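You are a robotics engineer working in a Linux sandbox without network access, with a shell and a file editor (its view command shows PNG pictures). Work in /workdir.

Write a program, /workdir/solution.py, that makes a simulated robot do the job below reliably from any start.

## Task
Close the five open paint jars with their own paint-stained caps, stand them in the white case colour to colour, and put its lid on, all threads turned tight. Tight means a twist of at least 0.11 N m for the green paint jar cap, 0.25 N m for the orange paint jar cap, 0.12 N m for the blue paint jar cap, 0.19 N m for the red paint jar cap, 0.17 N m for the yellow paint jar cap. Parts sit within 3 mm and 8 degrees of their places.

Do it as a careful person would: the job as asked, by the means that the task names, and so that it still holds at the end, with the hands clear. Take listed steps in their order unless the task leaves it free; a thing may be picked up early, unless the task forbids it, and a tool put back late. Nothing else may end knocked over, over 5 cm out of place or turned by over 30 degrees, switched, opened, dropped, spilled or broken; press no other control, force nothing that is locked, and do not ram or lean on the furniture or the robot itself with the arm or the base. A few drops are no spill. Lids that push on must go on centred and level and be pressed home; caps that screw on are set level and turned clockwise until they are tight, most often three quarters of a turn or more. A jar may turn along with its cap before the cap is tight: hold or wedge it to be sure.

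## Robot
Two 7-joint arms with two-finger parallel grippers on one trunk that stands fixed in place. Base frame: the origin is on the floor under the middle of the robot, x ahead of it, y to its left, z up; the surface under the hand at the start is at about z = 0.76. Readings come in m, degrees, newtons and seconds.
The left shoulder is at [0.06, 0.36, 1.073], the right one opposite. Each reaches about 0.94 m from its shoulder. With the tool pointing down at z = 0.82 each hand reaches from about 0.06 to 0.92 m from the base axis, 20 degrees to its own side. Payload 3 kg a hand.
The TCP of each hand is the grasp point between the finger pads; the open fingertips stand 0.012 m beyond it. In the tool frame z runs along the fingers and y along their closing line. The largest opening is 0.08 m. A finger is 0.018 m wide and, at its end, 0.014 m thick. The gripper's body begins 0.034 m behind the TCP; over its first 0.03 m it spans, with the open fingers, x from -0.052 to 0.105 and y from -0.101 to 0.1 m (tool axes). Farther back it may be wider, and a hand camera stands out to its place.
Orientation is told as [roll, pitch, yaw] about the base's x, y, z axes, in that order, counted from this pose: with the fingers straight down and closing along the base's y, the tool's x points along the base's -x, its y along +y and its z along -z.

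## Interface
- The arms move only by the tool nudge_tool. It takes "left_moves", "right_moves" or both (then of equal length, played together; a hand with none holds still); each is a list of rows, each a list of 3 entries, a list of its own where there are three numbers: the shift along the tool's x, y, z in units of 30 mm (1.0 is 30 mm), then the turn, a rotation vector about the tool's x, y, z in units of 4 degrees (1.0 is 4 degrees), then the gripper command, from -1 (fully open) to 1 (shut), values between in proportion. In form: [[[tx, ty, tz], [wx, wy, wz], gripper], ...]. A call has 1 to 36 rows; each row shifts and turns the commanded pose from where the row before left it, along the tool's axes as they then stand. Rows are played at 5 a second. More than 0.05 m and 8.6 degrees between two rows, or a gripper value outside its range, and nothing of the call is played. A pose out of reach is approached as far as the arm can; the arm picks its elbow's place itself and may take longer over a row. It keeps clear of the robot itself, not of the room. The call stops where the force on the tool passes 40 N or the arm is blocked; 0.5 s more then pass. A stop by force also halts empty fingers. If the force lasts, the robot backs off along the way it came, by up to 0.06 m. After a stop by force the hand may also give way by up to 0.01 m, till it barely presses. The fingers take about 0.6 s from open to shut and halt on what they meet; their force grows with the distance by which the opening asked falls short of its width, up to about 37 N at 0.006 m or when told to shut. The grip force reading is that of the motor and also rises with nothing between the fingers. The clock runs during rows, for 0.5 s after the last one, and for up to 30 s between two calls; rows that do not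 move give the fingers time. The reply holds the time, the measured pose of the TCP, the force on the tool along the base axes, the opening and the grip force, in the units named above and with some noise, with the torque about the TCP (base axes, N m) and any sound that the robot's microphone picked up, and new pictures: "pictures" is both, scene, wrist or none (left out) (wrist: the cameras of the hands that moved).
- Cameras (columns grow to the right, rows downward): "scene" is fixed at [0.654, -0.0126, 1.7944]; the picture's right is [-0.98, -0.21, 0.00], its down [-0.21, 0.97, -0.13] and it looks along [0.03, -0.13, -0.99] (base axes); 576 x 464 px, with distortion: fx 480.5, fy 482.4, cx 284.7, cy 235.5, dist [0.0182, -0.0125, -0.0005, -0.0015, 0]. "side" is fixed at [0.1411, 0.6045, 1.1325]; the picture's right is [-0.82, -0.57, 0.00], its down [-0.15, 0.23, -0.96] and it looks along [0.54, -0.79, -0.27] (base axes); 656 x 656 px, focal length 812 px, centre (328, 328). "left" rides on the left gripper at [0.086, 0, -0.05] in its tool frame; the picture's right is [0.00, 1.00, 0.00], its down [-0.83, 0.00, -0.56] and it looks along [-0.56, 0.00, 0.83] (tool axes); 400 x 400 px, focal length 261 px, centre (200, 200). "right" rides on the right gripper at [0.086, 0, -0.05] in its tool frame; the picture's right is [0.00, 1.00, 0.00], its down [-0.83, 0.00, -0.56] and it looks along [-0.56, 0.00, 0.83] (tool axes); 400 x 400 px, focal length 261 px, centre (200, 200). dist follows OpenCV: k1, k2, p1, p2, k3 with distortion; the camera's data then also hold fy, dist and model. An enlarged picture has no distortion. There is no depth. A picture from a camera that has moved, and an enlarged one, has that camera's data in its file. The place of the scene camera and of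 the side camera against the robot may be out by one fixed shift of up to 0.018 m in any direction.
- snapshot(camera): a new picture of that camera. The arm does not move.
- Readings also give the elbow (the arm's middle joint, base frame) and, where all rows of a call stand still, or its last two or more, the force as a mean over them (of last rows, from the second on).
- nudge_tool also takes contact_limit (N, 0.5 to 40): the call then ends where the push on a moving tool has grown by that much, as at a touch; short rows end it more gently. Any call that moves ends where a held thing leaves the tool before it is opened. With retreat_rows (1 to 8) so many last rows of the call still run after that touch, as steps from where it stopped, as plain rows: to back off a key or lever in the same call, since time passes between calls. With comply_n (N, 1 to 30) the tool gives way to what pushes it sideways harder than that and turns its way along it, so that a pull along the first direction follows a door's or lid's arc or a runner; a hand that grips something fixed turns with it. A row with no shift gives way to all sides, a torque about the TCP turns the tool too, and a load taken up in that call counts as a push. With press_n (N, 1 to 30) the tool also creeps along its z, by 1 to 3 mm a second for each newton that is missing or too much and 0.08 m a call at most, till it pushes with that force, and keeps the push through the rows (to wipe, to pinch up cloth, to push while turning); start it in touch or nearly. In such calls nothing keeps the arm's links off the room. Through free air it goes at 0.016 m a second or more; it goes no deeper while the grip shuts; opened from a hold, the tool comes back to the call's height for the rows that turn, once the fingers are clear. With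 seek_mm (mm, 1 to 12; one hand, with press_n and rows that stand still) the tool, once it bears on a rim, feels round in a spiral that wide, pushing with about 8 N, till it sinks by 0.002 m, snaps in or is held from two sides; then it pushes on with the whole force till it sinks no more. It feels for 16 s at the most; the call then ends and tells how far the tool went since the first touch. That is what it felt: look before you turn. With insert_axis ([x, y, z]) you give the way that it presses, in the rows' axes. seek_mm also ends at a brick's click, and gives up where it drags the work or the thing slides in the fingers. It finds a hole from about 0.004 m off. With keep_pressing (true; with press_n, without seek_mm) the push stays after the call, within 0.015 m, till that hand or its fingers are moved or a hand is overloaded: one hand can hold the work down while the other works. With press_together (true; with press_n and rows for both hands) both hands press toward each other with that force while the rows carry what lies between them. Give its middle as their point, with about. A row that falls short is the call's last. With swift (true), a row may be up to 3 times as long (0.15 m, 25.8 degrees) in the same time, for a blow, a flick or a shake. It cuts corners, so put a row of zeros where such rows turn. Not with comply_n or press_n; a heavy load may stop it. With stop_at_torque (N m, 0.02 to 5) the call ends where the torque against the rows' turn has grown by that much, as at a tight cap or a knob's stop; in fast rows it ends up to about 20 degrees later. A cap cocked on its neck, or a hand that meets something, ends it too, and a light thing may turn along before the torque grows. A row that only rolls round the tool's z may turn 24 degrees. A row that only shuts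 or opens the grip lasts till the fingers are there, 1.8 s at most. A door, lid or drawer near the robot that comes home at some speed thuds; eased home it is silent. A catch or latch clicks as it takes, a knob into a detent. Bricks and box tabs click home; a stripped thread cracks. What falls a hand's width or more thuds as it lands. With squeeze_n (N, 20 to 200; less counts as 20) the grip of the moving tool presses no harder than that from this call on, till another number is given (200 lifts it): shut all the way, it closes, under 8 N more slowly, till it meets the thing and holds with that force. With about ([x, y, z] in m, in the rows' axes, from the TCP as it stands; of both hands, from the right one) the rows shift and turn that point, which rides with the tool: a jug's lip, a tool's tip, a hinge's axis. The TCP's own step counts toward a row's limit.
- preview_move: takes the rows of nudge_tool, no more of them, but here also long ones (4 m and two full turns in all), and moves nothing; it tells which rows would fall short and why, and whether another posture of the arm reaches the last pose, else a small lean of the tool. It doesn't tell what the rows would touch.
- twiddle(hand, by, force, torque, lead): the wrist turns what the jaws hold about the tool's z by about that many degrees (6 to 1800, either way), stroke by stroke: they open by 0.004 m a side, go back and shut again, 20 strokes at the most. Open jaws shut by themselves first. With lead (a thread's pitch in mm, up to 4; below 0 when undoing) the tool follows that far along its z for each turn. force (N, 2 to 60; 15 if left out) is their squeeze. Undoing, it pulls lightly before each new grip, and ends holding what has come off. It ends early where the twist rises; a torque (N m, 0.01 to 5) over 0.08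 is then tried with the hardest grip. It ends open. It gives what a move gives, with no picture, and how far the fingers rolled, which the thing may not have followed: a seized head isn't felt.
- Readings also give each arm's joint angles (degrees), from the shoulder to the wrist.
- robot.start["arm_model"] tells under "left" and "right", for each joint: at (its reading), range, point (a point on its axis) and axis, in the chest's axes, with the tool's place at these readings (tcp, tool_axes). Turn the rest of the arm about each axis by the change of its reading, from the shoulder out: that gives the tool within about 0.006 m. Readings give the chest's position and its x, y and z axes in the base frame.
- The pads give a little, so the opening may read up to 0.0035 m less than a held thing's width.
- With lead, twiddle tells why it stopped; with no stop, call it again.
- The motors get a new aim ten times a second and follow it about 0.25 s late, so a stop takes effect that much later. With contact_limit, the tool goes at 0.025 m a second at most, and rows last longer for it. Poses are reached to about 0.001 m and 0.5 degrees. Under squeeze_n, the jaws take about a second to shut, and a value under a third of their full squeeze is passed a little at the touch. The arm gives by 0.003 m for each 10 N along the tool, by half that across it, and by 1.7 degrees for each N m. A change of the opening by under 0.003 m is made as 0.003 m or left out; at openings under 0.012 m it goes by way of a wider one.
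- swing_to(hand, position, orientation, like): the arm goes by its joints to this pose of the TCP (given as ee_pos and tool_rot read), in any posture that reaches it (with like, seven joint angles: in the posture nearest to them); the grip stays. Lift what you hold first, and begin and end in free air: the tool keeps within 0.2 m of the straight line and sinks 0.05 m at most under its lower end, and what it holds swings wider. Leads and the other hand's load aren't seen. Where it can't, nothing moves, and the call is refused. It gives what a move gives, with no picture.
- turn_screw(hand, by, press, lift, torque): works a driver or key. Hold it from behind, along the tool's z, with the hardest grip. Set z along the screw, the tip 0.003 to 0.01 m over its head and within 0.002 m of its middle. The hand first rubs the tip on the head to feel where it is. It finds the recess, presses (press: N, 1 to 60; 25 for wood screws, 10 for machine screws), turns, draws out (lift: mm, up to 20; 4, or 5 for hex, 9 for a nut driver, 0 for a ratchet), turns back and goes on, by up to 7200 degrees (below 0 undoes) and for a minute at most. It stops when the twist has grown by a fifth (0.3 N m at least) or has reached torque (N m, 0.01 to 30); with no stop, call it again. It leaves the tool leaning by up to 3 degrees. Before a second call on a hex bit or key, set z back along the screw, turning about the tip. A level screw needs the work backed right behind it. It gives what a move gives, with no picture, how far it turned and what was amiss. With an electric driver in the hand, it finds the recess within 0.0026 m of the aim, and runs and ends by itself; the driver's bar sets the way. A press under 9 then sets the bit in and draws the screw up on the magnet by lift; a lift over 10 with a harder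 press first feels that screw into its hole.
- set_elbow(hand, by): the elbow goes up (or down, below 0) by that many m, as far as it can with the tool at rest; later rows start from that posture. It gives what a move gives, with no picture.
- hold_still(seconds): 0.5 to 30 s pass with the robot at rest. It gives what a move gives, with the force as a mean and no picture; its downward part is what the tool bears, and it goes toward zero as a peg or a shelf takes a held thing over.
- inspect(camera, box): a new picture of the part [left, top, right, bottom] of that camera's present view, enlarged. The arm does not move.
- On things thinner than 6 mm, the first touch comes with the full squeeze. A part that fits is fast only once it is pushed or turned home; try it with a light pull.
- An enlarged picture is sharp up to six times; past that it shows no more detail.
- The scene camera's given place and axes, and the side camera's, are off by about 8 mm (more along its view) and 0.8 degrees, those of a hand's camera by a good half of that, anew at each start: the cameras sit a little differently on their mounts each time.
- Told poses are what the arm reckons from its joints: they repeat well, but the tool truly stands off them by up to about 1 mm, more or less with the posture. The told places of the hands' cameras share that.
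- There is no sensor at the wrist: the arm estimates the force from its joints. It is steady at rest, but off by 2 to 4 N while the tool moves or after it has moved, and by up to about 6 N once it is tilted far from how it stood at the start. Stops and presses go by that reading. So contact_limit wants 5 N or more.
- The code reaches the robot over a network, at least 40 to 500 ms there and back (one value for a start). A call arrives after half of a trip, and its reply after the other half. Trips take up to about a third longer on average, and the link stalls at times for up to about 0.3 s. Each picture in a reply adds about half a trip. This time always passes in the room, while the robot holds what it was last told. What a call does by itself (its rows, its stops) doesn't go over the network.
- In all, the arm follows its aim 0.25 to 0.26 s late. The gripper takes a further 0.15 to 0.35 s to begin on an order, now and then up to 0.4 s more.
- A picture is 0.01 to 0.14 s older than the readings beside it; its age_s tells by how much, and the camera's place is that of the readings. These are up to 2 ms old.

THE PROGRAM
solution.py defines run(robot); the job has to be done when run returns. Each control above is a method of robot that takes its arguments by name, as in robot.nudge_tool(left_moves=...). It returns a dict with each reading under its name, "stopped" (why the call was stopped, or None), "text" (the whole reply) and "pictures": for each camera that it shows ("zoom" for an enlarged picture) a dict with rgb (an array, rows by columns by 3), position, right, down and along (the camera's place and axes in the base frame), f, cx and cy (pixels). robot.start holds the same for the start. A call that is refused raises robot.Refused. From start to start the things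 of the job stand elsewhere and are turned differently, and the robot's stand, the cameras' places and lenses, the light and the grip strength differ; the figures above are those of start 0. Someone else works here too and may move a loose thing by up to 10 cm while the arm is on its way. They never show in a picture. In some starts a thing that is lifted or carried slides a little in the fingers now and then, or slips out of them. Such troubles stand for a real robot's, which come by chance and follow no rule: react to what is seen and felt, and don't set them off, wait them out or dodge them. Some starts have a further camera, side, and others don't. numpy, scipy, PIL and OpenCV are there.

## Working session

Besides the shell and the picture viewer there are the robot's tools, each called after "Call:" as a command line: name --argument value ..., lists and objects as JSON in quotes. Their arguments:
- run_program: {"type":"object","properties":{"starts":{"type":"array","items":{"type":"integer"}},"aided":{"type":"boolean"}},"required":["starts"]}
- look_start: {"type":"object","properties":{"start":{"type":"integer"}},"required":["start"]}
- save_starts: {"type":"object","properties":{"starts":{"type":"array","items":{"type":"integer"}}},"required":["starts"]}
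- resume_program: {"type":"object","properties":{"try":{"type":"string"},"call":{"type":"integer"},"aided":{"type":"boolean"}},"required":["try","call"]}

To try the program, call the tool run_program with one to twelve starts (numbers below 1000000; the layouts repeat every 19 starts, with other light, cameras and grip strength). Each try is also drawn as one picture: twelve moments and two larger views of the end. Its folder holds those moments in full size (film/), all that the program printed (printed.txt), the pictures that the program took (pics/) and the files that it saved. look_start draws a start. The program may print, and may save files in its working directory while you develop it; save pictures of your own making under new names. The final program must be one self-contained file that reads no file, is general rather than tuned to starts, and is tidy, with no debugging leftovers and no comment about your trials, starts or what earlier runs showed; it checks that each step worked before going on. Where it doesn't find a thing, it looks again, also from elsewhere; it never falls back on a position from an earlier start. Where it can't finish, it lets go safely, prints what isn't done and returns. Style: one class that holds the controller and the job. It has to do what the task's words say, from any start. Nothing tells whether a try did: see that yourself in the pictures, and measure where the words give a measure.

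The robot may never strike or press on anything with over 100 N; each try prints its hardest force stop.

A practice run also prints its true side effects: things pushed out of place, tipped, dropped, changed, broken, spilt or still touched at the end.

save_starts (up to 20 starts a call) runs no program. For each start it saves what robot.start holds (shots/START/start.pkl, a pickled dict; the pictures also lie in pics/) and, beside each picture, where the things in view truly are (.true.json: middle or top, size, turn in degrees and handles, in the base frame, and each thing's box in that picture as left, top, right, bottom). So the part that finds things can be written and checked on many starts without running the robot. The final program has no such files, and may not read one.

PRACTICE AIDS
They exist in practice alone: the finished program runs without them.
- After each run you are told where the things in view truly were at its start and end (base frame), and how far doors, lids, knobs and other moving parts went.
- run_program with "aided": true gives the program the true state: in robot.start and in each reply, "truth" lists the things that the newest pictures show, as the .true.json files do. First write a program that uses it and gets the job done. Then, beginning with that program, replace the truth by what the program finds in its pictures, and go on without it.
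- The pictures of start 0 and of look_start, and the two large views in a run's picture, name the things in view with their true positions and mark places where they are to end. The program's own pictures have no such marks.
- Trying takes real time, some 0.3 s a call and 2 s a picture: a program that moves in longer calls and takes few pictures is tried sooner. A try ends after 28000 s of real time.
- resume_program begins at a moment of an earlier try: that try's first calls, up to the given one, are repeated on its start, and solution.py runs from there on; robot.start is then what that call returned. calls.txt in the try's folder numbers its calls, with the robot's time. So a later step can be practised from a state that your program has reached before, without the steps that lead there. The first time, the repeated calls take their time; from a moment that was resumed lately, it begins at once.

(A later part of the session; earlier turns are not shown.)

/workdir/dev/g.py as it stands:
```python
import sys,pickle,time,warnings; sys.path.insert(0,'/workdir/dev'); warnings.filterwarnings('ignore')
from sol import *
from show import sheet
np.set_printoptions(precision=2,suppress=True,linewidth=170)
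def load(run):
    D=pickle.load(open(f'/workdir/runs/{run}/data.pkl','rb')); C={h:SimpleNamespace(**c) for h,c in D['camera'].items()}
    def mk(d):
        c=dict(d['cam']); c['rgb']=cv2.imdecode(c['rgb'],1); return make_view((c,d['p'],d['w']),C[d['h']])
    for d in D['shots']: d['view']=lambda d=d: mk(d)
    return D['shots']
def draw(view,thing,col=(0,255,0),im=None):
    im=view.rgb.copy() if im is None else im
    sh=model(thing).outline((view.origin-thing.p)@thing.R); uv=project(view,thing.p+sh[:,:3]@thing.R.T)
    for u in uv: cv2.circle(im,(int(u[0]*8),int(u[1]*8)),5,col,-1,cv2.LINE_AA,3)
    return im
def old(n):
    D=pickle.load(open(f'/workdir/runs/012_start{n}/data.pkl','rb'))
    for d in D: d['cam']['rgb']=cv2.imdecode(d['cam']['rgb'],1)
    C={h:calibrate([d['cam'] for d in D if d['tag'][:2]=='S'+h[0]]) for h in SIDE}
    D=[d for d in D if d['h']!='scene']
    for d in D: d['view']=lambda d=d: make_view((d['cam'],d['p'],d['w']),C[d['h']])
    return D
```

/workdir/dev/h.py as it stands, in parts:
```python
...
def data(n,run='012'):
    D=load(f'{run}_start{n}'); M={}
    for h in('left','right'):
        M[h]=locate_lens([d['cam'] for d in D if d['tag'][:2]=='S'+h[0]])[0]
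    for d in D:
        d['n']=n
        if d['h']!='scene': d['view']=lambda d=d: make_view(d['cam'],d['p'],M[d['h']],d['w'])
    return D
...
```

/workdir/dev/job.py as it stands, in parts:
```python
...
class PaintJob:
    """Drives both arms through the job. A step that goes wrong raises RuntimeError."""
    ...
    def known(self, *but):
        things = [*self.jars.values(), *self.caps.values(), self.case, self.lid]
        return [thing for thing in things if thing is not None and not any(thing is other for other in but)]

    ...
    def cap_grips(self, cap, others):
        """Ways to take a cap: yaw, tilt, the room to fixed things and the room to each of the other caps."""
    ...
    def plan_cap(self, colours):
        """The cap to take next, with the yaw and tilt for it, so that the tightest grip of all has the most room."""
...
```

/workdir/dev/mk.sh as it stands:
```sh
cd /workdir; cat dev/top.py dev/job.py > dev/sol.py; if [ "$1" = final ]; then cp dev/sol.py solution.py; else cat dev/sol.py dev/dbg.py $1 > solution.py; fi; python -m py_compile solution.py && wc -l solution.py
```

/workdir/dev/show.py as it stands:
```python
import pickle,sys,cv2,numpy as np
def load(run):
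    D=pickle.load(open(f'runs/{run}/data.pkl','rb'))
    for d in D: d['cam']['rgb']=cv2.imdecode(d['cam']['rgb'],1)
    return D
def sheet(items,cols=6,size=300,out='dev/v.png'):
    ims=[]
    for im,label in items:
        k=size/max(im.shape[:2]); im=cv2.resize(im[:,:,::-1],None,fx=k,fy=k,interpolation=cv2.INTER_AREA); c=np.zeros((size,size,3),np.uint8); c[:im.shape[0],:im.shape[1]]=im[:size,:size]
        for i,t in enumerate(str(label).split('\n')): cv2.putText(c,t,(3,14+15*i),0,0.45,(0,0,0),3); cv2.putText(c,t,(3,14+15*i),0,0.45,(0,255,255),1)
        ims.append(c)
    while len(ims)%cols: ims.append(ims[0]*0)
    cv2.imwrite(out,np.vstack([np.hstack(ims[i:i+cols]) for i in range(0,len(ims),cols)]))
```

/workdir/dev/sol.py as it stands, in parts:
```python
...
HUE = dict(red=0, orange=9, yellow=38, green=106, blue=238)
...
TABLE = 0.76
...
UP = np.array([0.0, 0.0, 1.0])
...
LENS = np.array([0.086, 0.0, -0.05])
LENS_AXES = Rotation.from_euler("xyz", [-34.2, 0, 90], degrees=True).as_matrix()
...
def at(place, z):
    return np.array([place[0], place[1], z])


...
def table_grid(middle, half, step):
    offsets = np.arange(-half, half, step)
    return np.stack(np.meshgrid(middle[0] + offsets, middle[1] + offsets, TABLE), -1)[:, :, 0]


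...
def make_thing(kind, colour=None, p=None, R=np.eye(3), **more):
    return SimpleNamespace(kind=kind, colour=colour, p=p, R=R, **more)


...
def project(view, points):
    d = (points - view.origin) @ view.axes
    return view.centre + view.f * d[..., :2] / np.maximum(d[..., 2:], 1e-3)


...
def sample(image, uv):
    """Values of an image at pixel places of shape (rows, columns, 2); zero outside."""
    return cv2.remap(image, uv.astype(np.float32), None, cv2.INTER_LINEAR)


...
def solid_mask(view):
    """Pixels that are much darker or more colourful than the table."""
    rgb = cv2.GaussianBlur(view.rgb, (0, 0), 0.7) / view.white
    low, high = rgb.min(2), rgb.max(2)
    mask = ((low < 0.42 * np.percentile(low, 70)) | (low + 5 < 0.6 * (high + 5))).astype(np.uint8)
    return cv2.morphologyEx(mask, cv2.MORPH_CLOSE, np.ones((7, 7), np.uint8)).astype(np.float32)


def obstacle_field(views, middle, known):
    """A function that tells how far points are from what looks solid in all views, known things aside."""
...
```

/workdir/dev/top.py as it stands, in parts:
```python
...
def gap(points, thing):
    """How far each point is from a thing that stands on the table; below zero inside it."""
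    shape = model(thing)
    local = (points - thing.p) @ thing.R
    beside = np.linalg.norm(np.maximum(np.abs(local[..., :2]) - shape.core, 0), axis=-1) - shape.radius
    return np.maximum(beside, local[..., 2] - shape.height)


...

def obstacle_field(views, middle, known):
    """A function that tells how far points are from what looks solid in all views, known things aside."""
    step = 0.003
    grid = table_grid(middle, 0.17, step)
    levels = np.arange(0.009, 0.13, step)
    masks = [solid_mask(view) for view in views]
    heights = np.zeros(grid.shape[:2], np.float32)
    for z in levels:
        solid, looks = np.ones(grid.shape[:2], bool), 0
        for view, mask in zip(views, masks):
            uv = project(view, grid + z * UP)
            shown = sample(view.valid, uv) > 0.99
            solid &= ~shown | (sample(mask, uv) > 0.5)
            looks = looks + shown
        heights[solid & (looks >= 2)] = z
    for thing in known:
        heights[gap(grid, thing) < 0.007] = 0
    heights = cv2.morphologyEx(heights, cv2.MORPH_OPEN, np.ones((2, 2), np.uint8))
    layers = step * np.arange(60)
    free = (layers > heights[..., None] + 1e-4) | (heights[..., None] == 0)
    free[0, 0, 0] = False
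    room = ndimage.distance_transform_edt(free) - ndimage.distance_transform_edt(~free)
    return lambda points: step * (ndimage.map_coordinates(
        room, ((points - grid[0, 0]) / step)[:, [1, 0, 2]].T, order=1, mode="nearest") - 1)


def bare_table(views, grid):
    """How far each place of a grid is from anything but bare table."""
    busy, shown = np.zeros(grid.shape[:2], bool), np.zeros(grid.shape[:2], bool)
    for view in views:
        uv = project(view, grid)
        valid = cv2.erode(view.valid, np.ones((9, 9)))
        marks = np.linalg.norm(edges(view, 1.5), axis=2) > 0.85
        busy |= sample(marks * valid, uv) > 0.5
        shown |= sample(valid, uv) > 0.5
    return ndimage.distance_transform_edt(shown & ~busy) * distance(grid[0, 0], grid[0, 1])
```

```bash
cd /workdir; echo ==47; cut -c1-230 runs/020_start47/log.txt | sed -n 1,75p | grep -v CLEAR; echo ==41;  cut -c1-200 runs/020_start41/log.txt | sed -n 18,75p | grep -v "CLEAR\|found"
```

```text
==47
   4.2   fit calibrate moved [-0.1 -0.3  0.4] turn [-0.  -0.   0.5] sup 0.86
  19.0   fit calibrate moved [-0.6 -0.2 -0. ] turn [ 0.  -0.  -0.2] sup 0.91
  27.2   scan right [ 0.52 -0.06] zooms 3 [('open jar', [0.665, 0.001], 0.58, 106), ('open jar', [0.665, -0.067], 0.62, 41), ('open jar', [0.665, -0.135], 0.67, 360)]
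  31.2   scan right [ 0.8  -0.06] zooms 0 []
  37.4   scan right [ 0.8  -0.34] zooms 7 [('cap, mou', [0.885, -0.352], 0.66, 13), ('cap, mou', [0.859, -0.401], 0.75, 0), ('open jar', [0.665, -0.272], 0.7, 9), ('cap, mou', [0.889, -0.382], 0.59, 102), ('cap, mou', [0.859, -0.3
  46.3   scan right [ 0.52 -0.34] zooms 0 []
  46.3 survey cpu 23
  46.3   found orange open jar [ 0.6655 -0.2718] 0 0.70 [8.73 0.77 0.87]
  46.3   found red open jar [ 0.6652 -0.1352] 0 0.67 [359.95   0.86   0.7 ]
  46.3   found blue open jar [ 0.6662 -0.2066] 0 0.63 [238.27   0.43   0.24]
  46.3   found yellow open jar [ 0.6652 -0.0673] 0 0.62 [41.05  0.95  0.97]
  46.3   found green open jar [0.6651 0.0008] 0 0.58 [106.46   0.6    0.32]
  46.3   found red cap, mouth up [ 0.8592 -0.401 ] 0 0.75 [0.33 0.95 0.87]
  46.3   found yellow cap, mouth up [ 0.8591 -0.3351] 0 0.69 [38.74  0.99  1.13]
  46.3   found orange cap, mouth up [ 0.8846 -0.3524] 0 0.66 [13.2   0.99  1.02]
  46.3   found blue cap, mouth up [ 0.9231 -0.3511] 0 0.64 [236.52   0.73   0.22]
  46.3   found green cap, mouth up [ 0.8889 -0.3822] 0 0.59 [102.42   0.92   0.55]
  46.3   found  case [ 0.5739 -0.2105] 69 0.85 None
  46.3   found  lid [0.5549 0.012 ] 90 0.64 None
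  46.3 STUDY call 48
  61.8   fit study moved [-0.7 -0.6  0. ] turn [0. 0. 0.] sup 0.86
  61.8   fit study moved [-0.8  0.1  0. ] turn [0. 0. 0.] sup 0.83
  61.8   fit study moved [-1.1  0.3  0. ] turn [0. 0. 0.] sup 0.87
  61.8   fit study moved [ 0.9 -1.   0. ] turn [0. 0. 0.] sup 0.80
  61.8   fit study moved [-0.5 -0.2  0. ] turn [0. 0. 0.] sup 0.84
  61.8   grips orange 57 fixed -10.6 all -10.6
  61.8   grips red 79 fixed -21.7 all -21.7
  61.8   grips blue 22 fixed -11.3 all -11.3
  61.8   grips yellow 84 fixed -6.4 all -8.9
  61.8   grips green 45 fixed -13.6 all -16.9
  61.8 plan ('red', 140, 20) cpu 2 [('red', 'up', [0.859, -0.402]), ('yellow', 'up', [0.858, -0.335]), ('orange', 'up', [0.883, -0.352]), ('blue', 'up', [0.924, -0.352]), ('green', 'up', [0.888, -0.382])]
  61.8 TURN_OVER call 62 red cap, mouth up [ 0.8585 -0.4016] 140 20
  68.0   measure red cap, mouth up [ 0.8583 -0.4021] [-0.2 -0.4  0. ]
  71.6   feel take<turn_over<close_j right short 10.9 [ 0.8569 -0.4007  0.7877] True
  71.6 MISHAP 68 the fingers met something beside the red cap, mouth up ['<lambda>', 'close_jar', 'w', 'turn_over', 'take']
  78.1 SEARCH call 70 red open jar [ 0.6652 -0.1352] ['open jar', 'closed jar']
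  82.0   scan right [ 0.6652 -0.1352] zooms 1 [('cap, mou', [0.665, -0.135], 0.69, 360)]
  87.2   scan right [ 0.6652 -0.1352] zooms 1 [('cap, mou', [0.666, -0.132], 0.62, 360)]
  92.3   scan right [ 0.75 -0.11] zooms 2 [('open jar', [0.665, -0.135], 0.7, 1)]
  98.7 SEARCH call 92 red cap, mouth up [ 0.8583 -0.4021] ['cap, mouth up', 'cap']
 102.0   scan right [ 0.8583 -0.4021] zooms 1 [('cap, mou', [0.859, -0.401], 0.79, 0)]
 107.7   grips orange 57 fixed -10.6 all -10.6
 107.7   grips red 79 fixed -21.4 all -21.4
 107.7   grips blue 22 fixed -11.3 all -11.3
 107.7   grips yellow 84 fixed -6.4 all -8.9
 107.7   grips green 45 fixed -13.6 all -17.8
 107.7 plan ('red', 140, 20) cpu 1 [('red', 'up', [0.859, -0.401]), ('yellow', 'up', [0.858, -0.335]), ('orange', 'up', [0.883, -0.352]), ('blue', 'up', [0.924, -0.352]), ('green', 'up', [0.888, -0.382])]
 107.7 TURN_OVER call 101 red cap, mouth up [ 0.8586 -0.4012] 140 20
 114.5   measure red cap, mouth up [ 0.8583 -0.402 ] [-0.3 -0.7  0. ]
 117.5   feel take<turn_over<close_j right short 10.8 [ 0.8577 -0.4013  0.7876] True
 117.5 MISHAP 107 the fingers met something beside the red cap, mouth up ['<lambda>', 'close_jar', 'w', 'turn_over', 'take']
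 122.4 SEARCH call 109 red open jar [ 0.6654 -0.135 ] ['open jar', 'closed jar']
 127.7   scan right [ 0.6654 -0.135 ] zooms 1 [('cap, mou', [0.665, -0.135], 0.67, 360)]
 132.7   scan right [ 0.6654 -0.135 ] zooms 1 [('cap, mou', [0.666, -0.133], 0.64, 360)]
 137.9   scan right [ 0.75 -0.11] zooms 2 [('open jar', [0.666, -0.136], 0.69, 0)]
 143.9 SEARCH call 131 red cap, mouth up [ 0.8583 -0.402 ] ['cap, mouth up', 'cap']
 146.7   scan right [ 0.8583 -0.402 ] zooms 1 [('cap, mou', [0.859, -0.401], 0.8, 360)]
 151.7   grips orange 57 fixed -10.6 all -10.6
 151.7   grips red 79 fixed -21.1 all -21.1
 151.7   grips blue 22 fixed -11.3 all -11.3
 151.7   grips yellow 84 fixed -6.4 all -8.9
 151.7   grips green 45 fixed -13.6 all -18.6
 151.7 plan ('red', 140, 20) cpu 1 [('red', 'up', [0.859, -0.401]), ('yellow', 'up', [0.858, -0.335]), ('orange', 'up', [0.883, -0.352]), ('blue', 'up', [0.924, -0.352]), ('green', 'up', [0.888, -0.382])]
 151.7 TURN_OVER call 138 red cap, mouth up [ 0.859  -0.4008] 140 20
 159.1   measure red cap, mouth up [ 0.8584 -0.4021] [-0.5 -1.3  0. ]
 161.9   feel take<turn_over<close_j right short 10.9 [ 0.8574 -0.4009  0.7878] True
 161.9 MISHAP 144 the fingers met something beside the red cap, mouth up ['<lambda>', 'close_jar', 'w', 'turn_over', 'take']
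 167.0 SEARCH call 146 red open jar [ 0.6657 -0.1358] ['open jar', 'closed jar']
 171.4   scan right [ 0.6657 -0.1358] zooms 1 [('cap, mou', [0.665, -0.136], 0.69, 360)]
==41
  78.6 STUDY call 61
 104.2   fit study moved [-3.5  0.1  0. ] turn [0. 0. 0.] sup 0.63
 104.2   fit study moved [-3.3  0.2  0. ] turn [0. 0. 0.] sup 0.60
 104.2   fit study moved [-1.8 -0.2  0. ] turn [0. 0. 0.] sup 0.62
 104.2   fit study moved [-2.6 -1.1  0. ] turn [0. 0. 0.] sup 0.65
 104.2   fit study moved [-1.4 -1.6  0. ] turn [0. 0. 0.] sup 0.60
 104.2   grips blue 137 fixed -1.4 all -1.4
 104.2   grips green 204 fixed 0.0 all -6.4
 104.2   grips red 234 fixed -6.2 all -6.2
 104.2   grips orange 212 fixed 4.2 all -0.6
 104.2   grips yellow 236 fixed 11.8 all 9.0
 104.2 plan ('yellow', -60, 10) cpu 4 [('red', 'up', [0.757, -0.251]), ('yellow', 'up', [0.757, -0.185]), ('green', 'up', [0.789, -0.232]), ('orange', 'up', [0.785, -0.203]), ('blue', 'up', [0.834, -0
 104.2 TURN_OVER call 76 yellow cap, mouth up [ 0.7575 -0.1853] -60 10
 118.7   measure yellow cap, mouth up [ 0.7595 -0.1852] [2. 0. 0.]
 122.4   feel take<turn_over<close_j right short 1.1 [ 0.7594 -0.1854  0.775 ] False
 124.0   clasp right 0.03 0.0293 18.5
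 141.4   fit measure_aloft moved [-1.1  0.1 -0.4] turn [-1.3  0.  -0.9] sup 0.66
 144.7   feel turn_over<close_jar<cl left short 0.6 [ 0.3747 -0.022   0.9146] False
 146.2   clasp left 0.03 0.0293 18.1
 160.8   feel lower<set_down<turn_ov left short 8.1 [ 0.3754 -0.0307  0.7751] True
 168.2 SCREW_ON call 101 yellow open jar [0.5679 0.0829] yellow cap [ 0.375 -0.03 ] 150
 172.8   measure yellow cap [ 0.3751 -0.0305] [ 0.1 -0.5  0. ]
 176.4   feel take<screw_on<close_ja right short 0.3 [ 0.375  -0.0308  0.7735] False
 178.1   clasp right 0.03 0.0293 23.8
 181.5   measure yellow open jar [0.5642 0.0817] [-3.6 -1.2  0. ]
 181.5   fit measure_aloft moved [ 2.2 -0.  -0.5] turn [-0.1  0.1 -0. ] sup 0.86
 185.5   feel lower<screw_on<close_j right short 13.7 [0.5628 0.0803 0.8116] True
 188.0   feel lower<screw_on<close_j right short 13.3 [0.5633 0.0803 0.8112] True
 189.0 MISHAP 115 the yellow cap did not go onto its jar ['<lambda>', 'close_jar', 'w', 'screw_on']
 195.5   feel lower<set_down<clear_h right short 8.3 [ 0.3744 -0.0307  0.7748] True
 203.0 SEARCH call 122 yellow open jar [0.5642 0.0817] ['open jar', 'closed jar']
 208.9   scan right [0.5642 0.0817] zooms 1 [('open jar', [0.568, 0.083], 0.57, 41)]
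 218.0 SEARCH call 132 yellow cap [ 0.3751 -0.0305] ['cap, mouth up', 'cap']
 221.0   scan right [ 0.3751 -0.0305] zooms 1 [('cap', [0.378, -0.03], 0.73, None)]
 228.4 STUDY call 140
 249.2   fit study moved [-0.2 -0.6  0. ] turn [0. 0. 0.] sup 0.61
 249.2   fit study moved [-1.6  0.4  0. ] turn [0. 0. 0.] sup 0.64
 249.2   fit study moved [-2.  1.  0.] turn [0. 0. 0.] sup 0.66
 249.2   fit study moved [ 0. -0.  0.] turn [0. 0. 0.] sup 0.61
 271.3   fit study moved [-1.5 -1.9  0. ] turn [0. 0. 0.] sup 0.57
 271.3   grips blue 137 fixed -4.0 all -4.0
 271.3   grips green 208 fixed -6.3 all -6.4
 271.3   grips red 234 fixed -7.2 all -7.2
 271.3   grips orange 215 fixed 11.1 all 5.6
 271.3   grips yellow 29 fixed 11.7 all 11.7
 271.3 plan ('yellow', 90, 0) cpu 4 [('red', 'up', [0.757, -0.251]), ('yellow', 'ap', [0.377, -0.032]), ('green', 'up', [0.788, -0.232]), ('orange', 'up', [0.783, -0.202]), ('blue', 'up', [0.834, -0.2
 271.3 SCREW_ON call 168 yellow open jar [0.5675 0.0826] yellow cap [ 0.3765 -0.0316] 90
 280.5   measure yellow cap [ 0.3753 -0.0299] [-1.2  1.7  0. ]
 284.2   feel take<screw_on<close_ja right short 0.3 [ 0.3754 -0.0302  0.7734] False
 286.1   clasp right 0.03 0.0293 22.9
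 291.1   measure yellow open jar [0.5644 0.0815] [-3.1 -1.1  0. ]
 291.1   fit measure_aloft moved [ 2.   0.  -0.7] turn [-0.2  0.5 -0. ] sup 0.88
```

```bash
cd /workdir/dev; cat > u6.py <<'E'
from g import *
import re
run=sys.argv[1]; D=load(run); np.set_printoptions(precision=4)
C=pickle.load(open(f'/workdir/runs/{run}/data.pkl','rb'))['camera']['right']; print('cam',(C['place']-LENS)*1000,Rotation.from_matrix(C['axes']@LENS_AXES.T).as_rotvec(degrees=True))
it=[]
for i,d in enumerate(D):
    if 'screw_on' in d['tag'] and float(sys.argv[2])<d['t']<float(sys.argv[3]):
        v=d['view'](); c=sys.argv[4]; cap=d['T'][c+' paint jar cap']; jar=d['T'][c+' paint jar']
        print(i,d['t'],d['tag'][:24],'tcp',d['p'],'cap',cap['centre'],'jar',jar['centre'],{k:v for k,v in cap.items() if k not in('centre','name','box','size')})
        im=draw(v,make_thing('cap',c,np.array(cap['centre'])-0.006*UP)); im=draw(v,make_thing('open jar',c,at(jar['centre'],TABLE)),(255,0,255),im); it.append((im,i))
sheet(it[:6],3,500,'v.png')
E
python u6.py 020_start41 160 300 yellow; grep -A7 "SCREW_ON" ../runs/020_start41/log.txt | grep "SCREW\|measure\|lower" | cut -c1-130 | tail -32
```

```text
cam [7.8329 0.1758 0.7731] [ 0.0024  0.     -0.0035]
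52 172.8 measure<measure<hover<ta tcp [ 0.3744 -0.0301  0.8128] cap [0.376, -0.031, 0.766] jar [0.565, 0.082, 0.779] {'yaw': -60.0, 'tilt': 0, 'foot_top_z': [0.76, 0.772]}
53 181.5 measure<measure<hover<sc tcp [0.5679 0.0832 0.8456] cap [0.569, 0.083, 0.837] jar [0.565, 0.082, 0.779] {'yaw': 11.0, 'tilt': 0, 'foot_top_z': [0.831, 0.844]}
54 181.5 measure_aloft<check_load tcp [0.5679 0.0832 0.8456] cap [0.569, 0.083, 0.837] jar [0.565, 0.082, 0.779] {'yaw': 10.0, 'tilt': 0, 'foot_top_z': [0.831, 0.843]}
81 280.5 measure<measure<hover<ta tcp [ 0.3758 -0.0316  0.8134] cap [0.376, -0.031, 0.766] jar [0.565, 0.082, 0.779] {'yaw': -60.0, 'tilt': 0, 'foot_top_z': [0.76, 0.772]}
82 291.1 measure<measure<hover<sc tcp [0.5679 0.0819 0.8447] cap [0.569, 0.082, 0.838] jar [0.565, 0.082, 0.779] {'yaw': 70.0, 'tilt': 0, 'foot_top_z': [0.831, 0.844]}
83 291.1 measure_aloft<check_load tcp [0.5679 0.0819 0.8447] cap [0.569, 0.082, 0.838] jar [0.565, 0.082, 0.779] {'yaw': 70.0, 'tilt': 0, 'foot_top_z': [0.832, 0.844]}
 804.1   feel lower<screw_on<close_j right short 13.8 [0.5636 0.0131 0.812 ] True
 806.6   feel lower<screw_on<close_j right short 12.5 [0.5631 0.013  0.8107] True
 970.0 SCREW_ON call 586 orange open jar [ 0.5649 -0.1193] orange cap [0.33  0.015] 150
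 974.8   measure orange cap [0.3307 0.0142] [ 0.7 -0.8  0. ]
 984.5   measure orange open jar [ 0.5646 -0.1223] [-0.2 -3.1  0. ]
 984.5   fit measure_aloft moved [ 1.   0.  -0.2] turn [-0.2  0.9  0. ] sup 0.89
 988.3   feel lower<screw_on<close_j right short 13.5 [ 0.5636 -0.1229  0.8117] True
 990.7   feel lower<screw_on<close_j right short 13.3 [ 0.5641 -0.1225  0.8115] True
1035.5 SCREW_ON call 631 orange open jar [ 0.5652 -0.1192] orange cap [0.333  0.0155] 120
1041.9   measure orange cap [0.3298 0.0154] [-3.2 -0.1  0. ]
1051.8   measure orange open jar [ 0.5649 -0.1224] [-0.3 -3.2  0. ]
1051.8   fit measure_aloft moved [ 2.2  0.  -0.3] turn [-0.1  0.7  0. ] sup 0.88
1056.7   feel lower<screw_on<close_j right short 13.5 [ 0.5635 -0.1241  0.8116] True
1059.1   feel lower<screw_on<close_j right short 13.4 [ 0.5629 -0.1233  0.8115] True
1103.7 SCREW_ON call 676 orange open jar [ 0.5657 -0.1185] orange cap [0.3336 0.0154] 120
1111.8   measure orange cap [0.3295 0.0156] [-4.1  0.2  0. ]
1122.2   measure orange open jar [ 0.565 -0.122] [-0.7 -3.5  0. ]
1122.2   fit measure_aloft moved [ 2.1 -0.1 -0.5] turn [-0.1  0.8  0. ] sup 0.87
1126.1   feel lower<screw_on<close_j right short 13.6 [ 0.5638 -0.1238  0.8115] True
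1128.5   feel lower<screw_on<close_j right short 13.4 [ 0.5631 -0.1226  0.8113] True
1228.8 SCREW_ON call 751 green open jar [0.5642 0.1495] green cap [0.41  0.015] 150
1233.5   measure green cap [0.4077 0.0159] [-2.3  0.9  0. ]
1272.9 SCREW_ON call 783 green open jar [0.5646 0.1503] green cap [0.4111 0.016 ] 160
1279.5   measure green cap [0.4072 0.0156] [-3.9 -0.4  0. ]
1290.4   measure green open jar [0.5646 0.1496] [ 0.  -0.6  0. ]
1290.4   fit measure_aloft moved [1.9 0.  0.8] turn [-0.4  0.2  0. ] sup 0.89
1294.7   feel lower<screw_on<close_j right short 7.0 [0.5638 0.1491 0.8062] True
1412.6 SCREW_ON call 852 blue open jar [ 0.57   -0.0734] blue cap [0.41  0.015] 150
1417.2   measure blue cap [0.4073 0.0157] [-2.7  0.7  0. ]
1426.7   measure blue open jar [ 0.5668 -0.0738] [-3.1 -0.4  0. ]
1426.7   fit measure_aloft moved [0.2 0.  0.2] turn [-0.5  0.4  0. ] sup 0.88
1431.0   feel lower<screw_on<close_j right short 6.3 [ 0.5667 -0.0733  0.8049] True
```

View /workdir/dev/v.png

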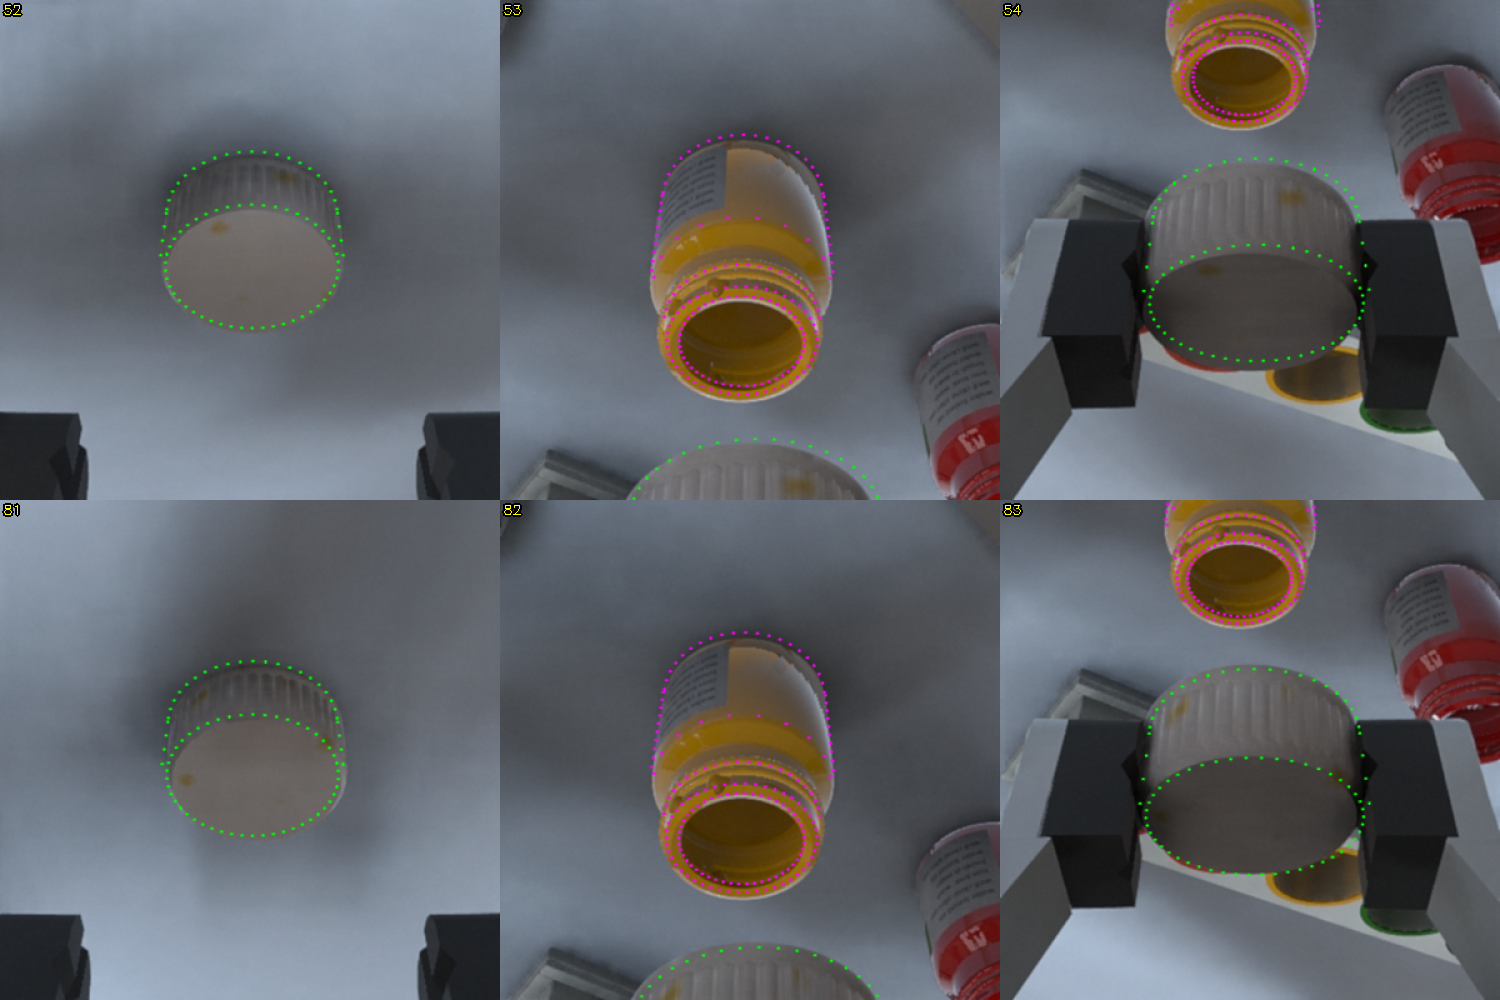

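```bash
cd /workdir/dev; cat > u7.py <<'E'
from g import *
import sol
def setup(run):
    A=load(run); O=[d['view']() for d in A if d['tag'].startswith('survey')]; S=[d for d in A if 'study' in d['tag']][:8]; T=S[-1]['T']
    W=[v for v in (d['view']() for d in S) if v.f<300]
    caps={c:make_thing('cap, mouth up',c,at(T[c+' paint jar cap']['centre'],TABLE)) for c in HUE}
    jars={c:make_thing('open jar',c,at(T[c+' paint jar']['centre'],TABLE)) for c in HUE}
    return O,W,caps,jars
def show(run,it):
    O,W,caps,jars=setup(run); mid=np.mean([c.p for c in caps.values()],0)
    f=obstacle_field(O+W,mid,[*caps.values(),*jars.values()])
    g=table_grid(mid,0.17,0.001); H=np.zeros(g.shape[:2])
    for z in np.arange(0.003,0.13,0.003): H[(f((g+z*UP).reshape(-1,3))<-0.0025).reshape(H.shape)]=z
    im=cv2.applyColorMap((H/0.1*255).clip(0,255).astype(np.uint8),cv2.COLORMAP_JET)[...,::-1].copy()
    o=sample(W[1].rgb,project(W[1],g)); im=np.where(H[...,None]>0,0.75*im+0.25*o,o).astype(np.uint8)
    it.append((im,run))
    for v in W: m=solid_mask(v); it.append((np.where(m[...,None]>0,v.rgb//2+np.uint8([100,0,100]),v.rgb).astype(np.uint8),''))
    while len(it)%5: it.append((im*0,''))
if __name__=='__main__':
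    it=[]
    for n in (47,41,42,50): show(f'020_start{n}',it)
    sheet(it,5,380,'v.png')
E
python u7.py
```

```text
(no output)
```

View /workdir/dev/v.png

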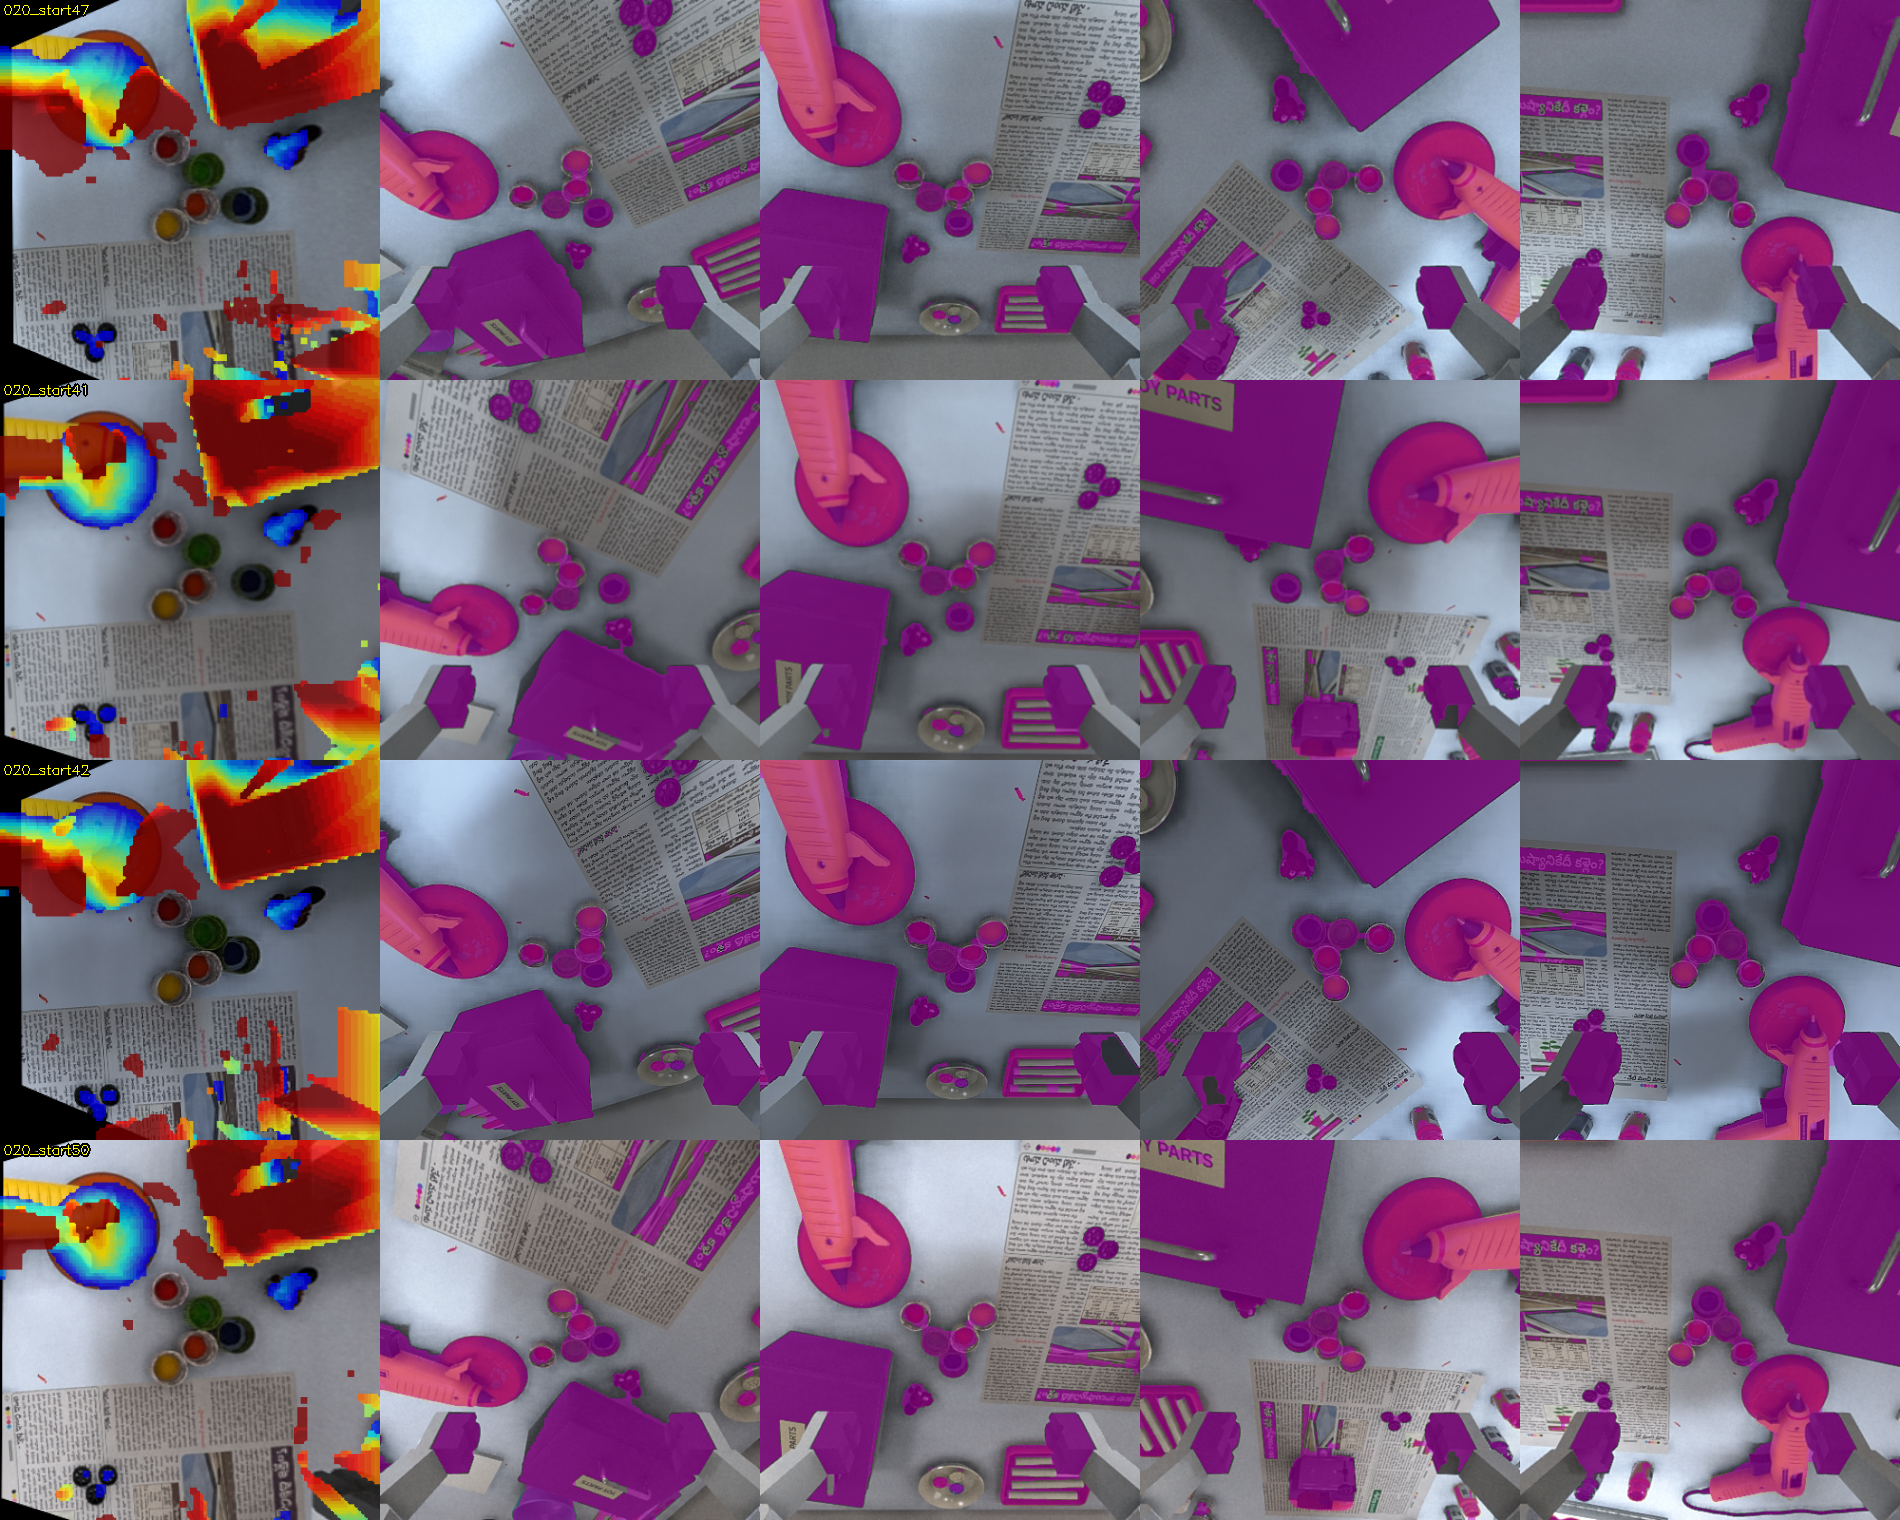

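```bash
cd /workdir; python - <<'E'
s=open('dev/top.py').read()
a=s.index('def obstacle_field('); b=s.index('def bare_table(')
s=s[:a]+'''def obstacle_field(views, middle, known):
    """A function that tells how far points are from what looks solid in all views, known things aside."""
    step = 0.003
    grid = table_grid(middle, 0.17, step)
    levels = np.arange(0.009, 0.13, step)
    solid, looks = True, 0
    for view in views:
        uv = project(view, np.concatenate([grid + z * UP for z in levels]))
        shown = sample(view.valid, uv) > 0.99
        solid, looks = solid & (~shown | (sample(solid_mask(view), uv) > 0.5)), looks + shown
    solid = (solid & (looks >= 2)).reshape(len(levels), *grid.shape[:2])
    columns = np.cumprod(ndimage.grey_closing(solid, (4, 1, 1)), 0).sum(0)
    heights = ndimage.grey_closing(np.r_[0, levels][columns], 5)
    for thing in known:
        heights[gap(grid, thing) < 0.007] = 0
    heights = ndimage.grey_opening(heights, 2)
    free = (step * np.arange(60) > heights[..., None] + 1e-4) | (heights[..., None] == 0)
    free[0, 0, 0] = False
    room = ndimage.distance_transform_edt(free) - ndimage.distance_transform_edt(~free)
    return lambda points: step * (ndimage.map_coordinates(
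        room, ((points - grid[0, 0]) / step)[:, [1, 0, 2]].T, order=1, mode="nearest") - 1)


'''+s[b:]
open('dev/top.py','w').write(s)
E
sh dev/mk.sh; cd dev; cat > u8.py <<'E'
from u7 import *
S=pickle.load(open('/workdir/shots/3/start.pkl','rb'))
it=[]
for n in sys.argv[1:]:
    run=n; a=[]; show(run,a); it.append(a[0])
    O,W,caps,jars=setup(run); j=PaintJob(SimpleNamespace(start=S)); j.caps,j.jars=caps,jars; mid=np.mean([c.p for c in caps.values()],0)
    j.obstacles=[(mid,obstacle_field(O+W,mid,j.known()))]; j.study=lambda:0; print(run,end=': ')
    while j.caps:
        c,yaw,tilt=j.plan_cap(list(j.caps)); g=[g for g in j.cap_grips(j.caps[c],[o for k,o in j.caps.items() if k!=c]) if g[:2]==(yaw,tilt)][0]
        print(c,yaw,tilt,'fix %.1f caps %.1f'%(g[2]*1000,1000*min([.02,*g[3].values()])),end=' | '); del j.caps[c]
    print()
sheet(it,5,380,'v.png')
E
python u8.py 020_start{47,41,42,50,39}
```

```text
1304 solution.py
020_start47: yellow 140 40 fix 11.4 caps 17.3 | red 170 5 fix -4.8 caps 3.3 | blue 160 30 fix 4.6 caps 3.7 | orange 120 25 fix 8.5 caps 6.6 | green 170 20 fix 8.5 caps 20.0 | 
020_start41: yellow 130 15 fix 11.9 caps 12.0 | green 70 5 fix 9.4 caps 7.0 | red 80 10 fix 2.6 caps 20.0 | blue 130 15 fix 11.9 caps 16.5 | orange 80 15 fix 12.0 caps 20.0 | 
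020_start42: red 170 5 fix -5.3 caps 3.3 | orange 130 40 fix 2.1 caps 4.1 | yellow 110 15 fix 12.0 caps 20.0 | green 180 35 fix 1.5 caps 1.6 | blue 160 30 fix 5.9 caps 20.0 | 
020_start50: yellow 130 15 fix 11.9 caps 12.0 | red 180 5 fix 4.9 caps 10.7 | green 70 30 fix 11.7 caps 4.4 | blue 140 10 fix 11.8 caps 16.6 | orange 80 15 fix 12.0 caps 20.0 | 
020_start39: yellow 130 15 fix 11.9 caps 12.0 | red 70 40 fix 4.8 caps 5.0 | green 80 25 fix 11.8 caps 12.2 | orange 170 15 fix 11.8 caps 20.0 | blue 130 15 fix 11.9 caps 20.0 | 
```

View /workdir/dev/v.png

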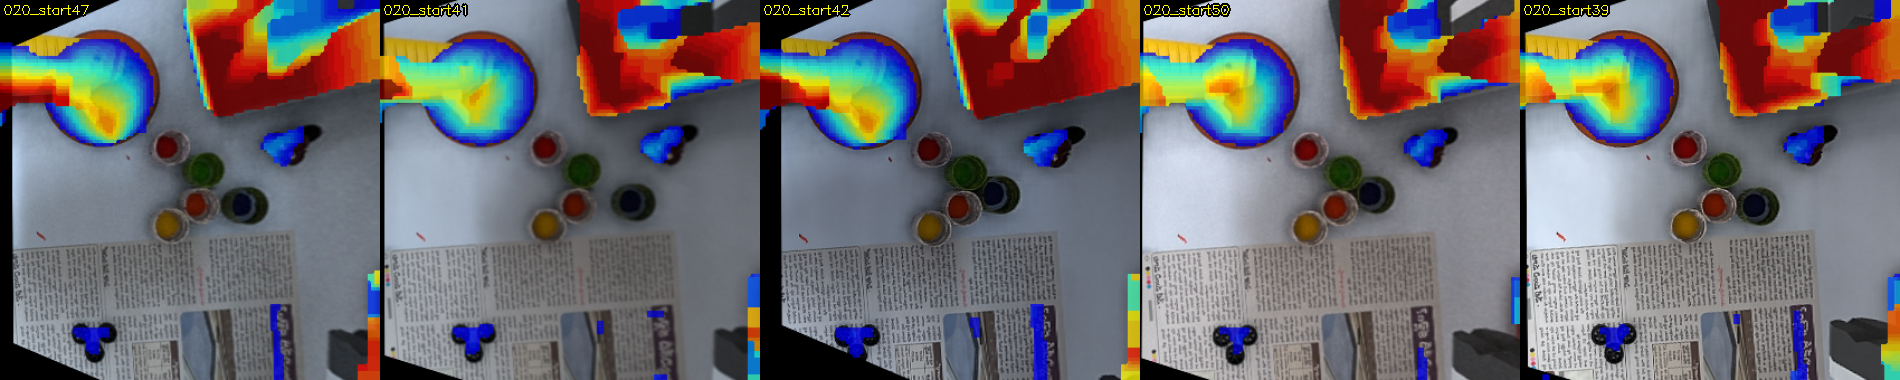

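```bash
cd /workdir; grep -n -i "box\|saucer" dev/a1.py | cut -c1-220; for n in 4 9; do grep -i "plan\|order\|yaw" runs/012_start$n/printed.txt | head -8 | cut -c1-200; done; python - <<'E'
import json,glob
for f in sorted(glob.glob('shots/9/pics/*scene*.true.json')):
    J=json.load(open(f)); J=J if isinstance(J,list) else J.get('things',J)
    for t in J:
        if any(k in t['name'] for k in('box','saucer','gun','ant','fig','pot','cup')): print({k:v for k,v in t.items() if k!='box'})
E
```

```text
10:def boxpts(x,y,z,d):
15:BODY=boxpts((-0.02,0.02),(-0.102,0.102),(-0.09,-0.034),0.01); BODY[:,0]*=1+(-0.034-BODY[:,2])/0.086*0.55
16:BODY=np.r_[BODY,boxpts((-0.054,-0.03),(-0.02,0.02),(-0.086,-0.048),0.012),boxpts((0.07,0.104),(-0.015,0.015),(-0.085,-0.05),0.012)]
18:    F=boxpts((-0.009,0.009),(0,0.014),(-0.034,0.012),0.0045); F[:,1]*=1+np.clip(-0.008-F[:,2],0,1)/0.026*0.85; F[:,1]+=w/2
95:            c=s.note(s.r.inspect(camera=h,box=np.r_[u-k,u+k].tolist()))['pictures']['zoom']
120:        s.o=s.P('clay saucer')-[0.701,-0.355,0.767]; s.st=np.array([s.P('red paint jar')[0]-0.22,-0.03])
123:        box=np.where((a>0).any(1),np.linalg.norm(np.maximum(a,0),axis=1),a.max(1)).min()
125:        return min(box,(np.linalg.norm(P[:,None]-C,axis=2)-r).min(),cyl(P,np.array([0.68,-0.33]),0.012,0.037),cyl(P,np.array([0.701,-0.355]),0.048,0.014),cyl(P,np.array([0.863,-0.30]),0.02,0.025))
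{'name': 'glue gun trigger', 'centre': [0.701, -0.432, 0.78], 'handles': [[0.713, -0.429, 0.782]], 'moves': 'slides', 'axis': [-0.99, -0.13, -0.12], 'now': -0.0, 'shut_open': [0.0, 0.014]}
{'name': 'glue gun', 'centre': [0.716, -0.416, 0.782], 'size': [0.211, 0.144, 0.031], 'yaw': 7.0, 'tilt': 7, 'foot_top_z': [0.753, 0.812]}
{'name': 'glue gun stand', 'centre': [0.78, -0.435, 0.79], 'moves': 'turns', 'axis': [-0.12, 0.01, 0.99], 'pivot': [0.777, -0.445, 0.79], 'now': 0.0, 'shut_open': [0.0, 80.0]}
```

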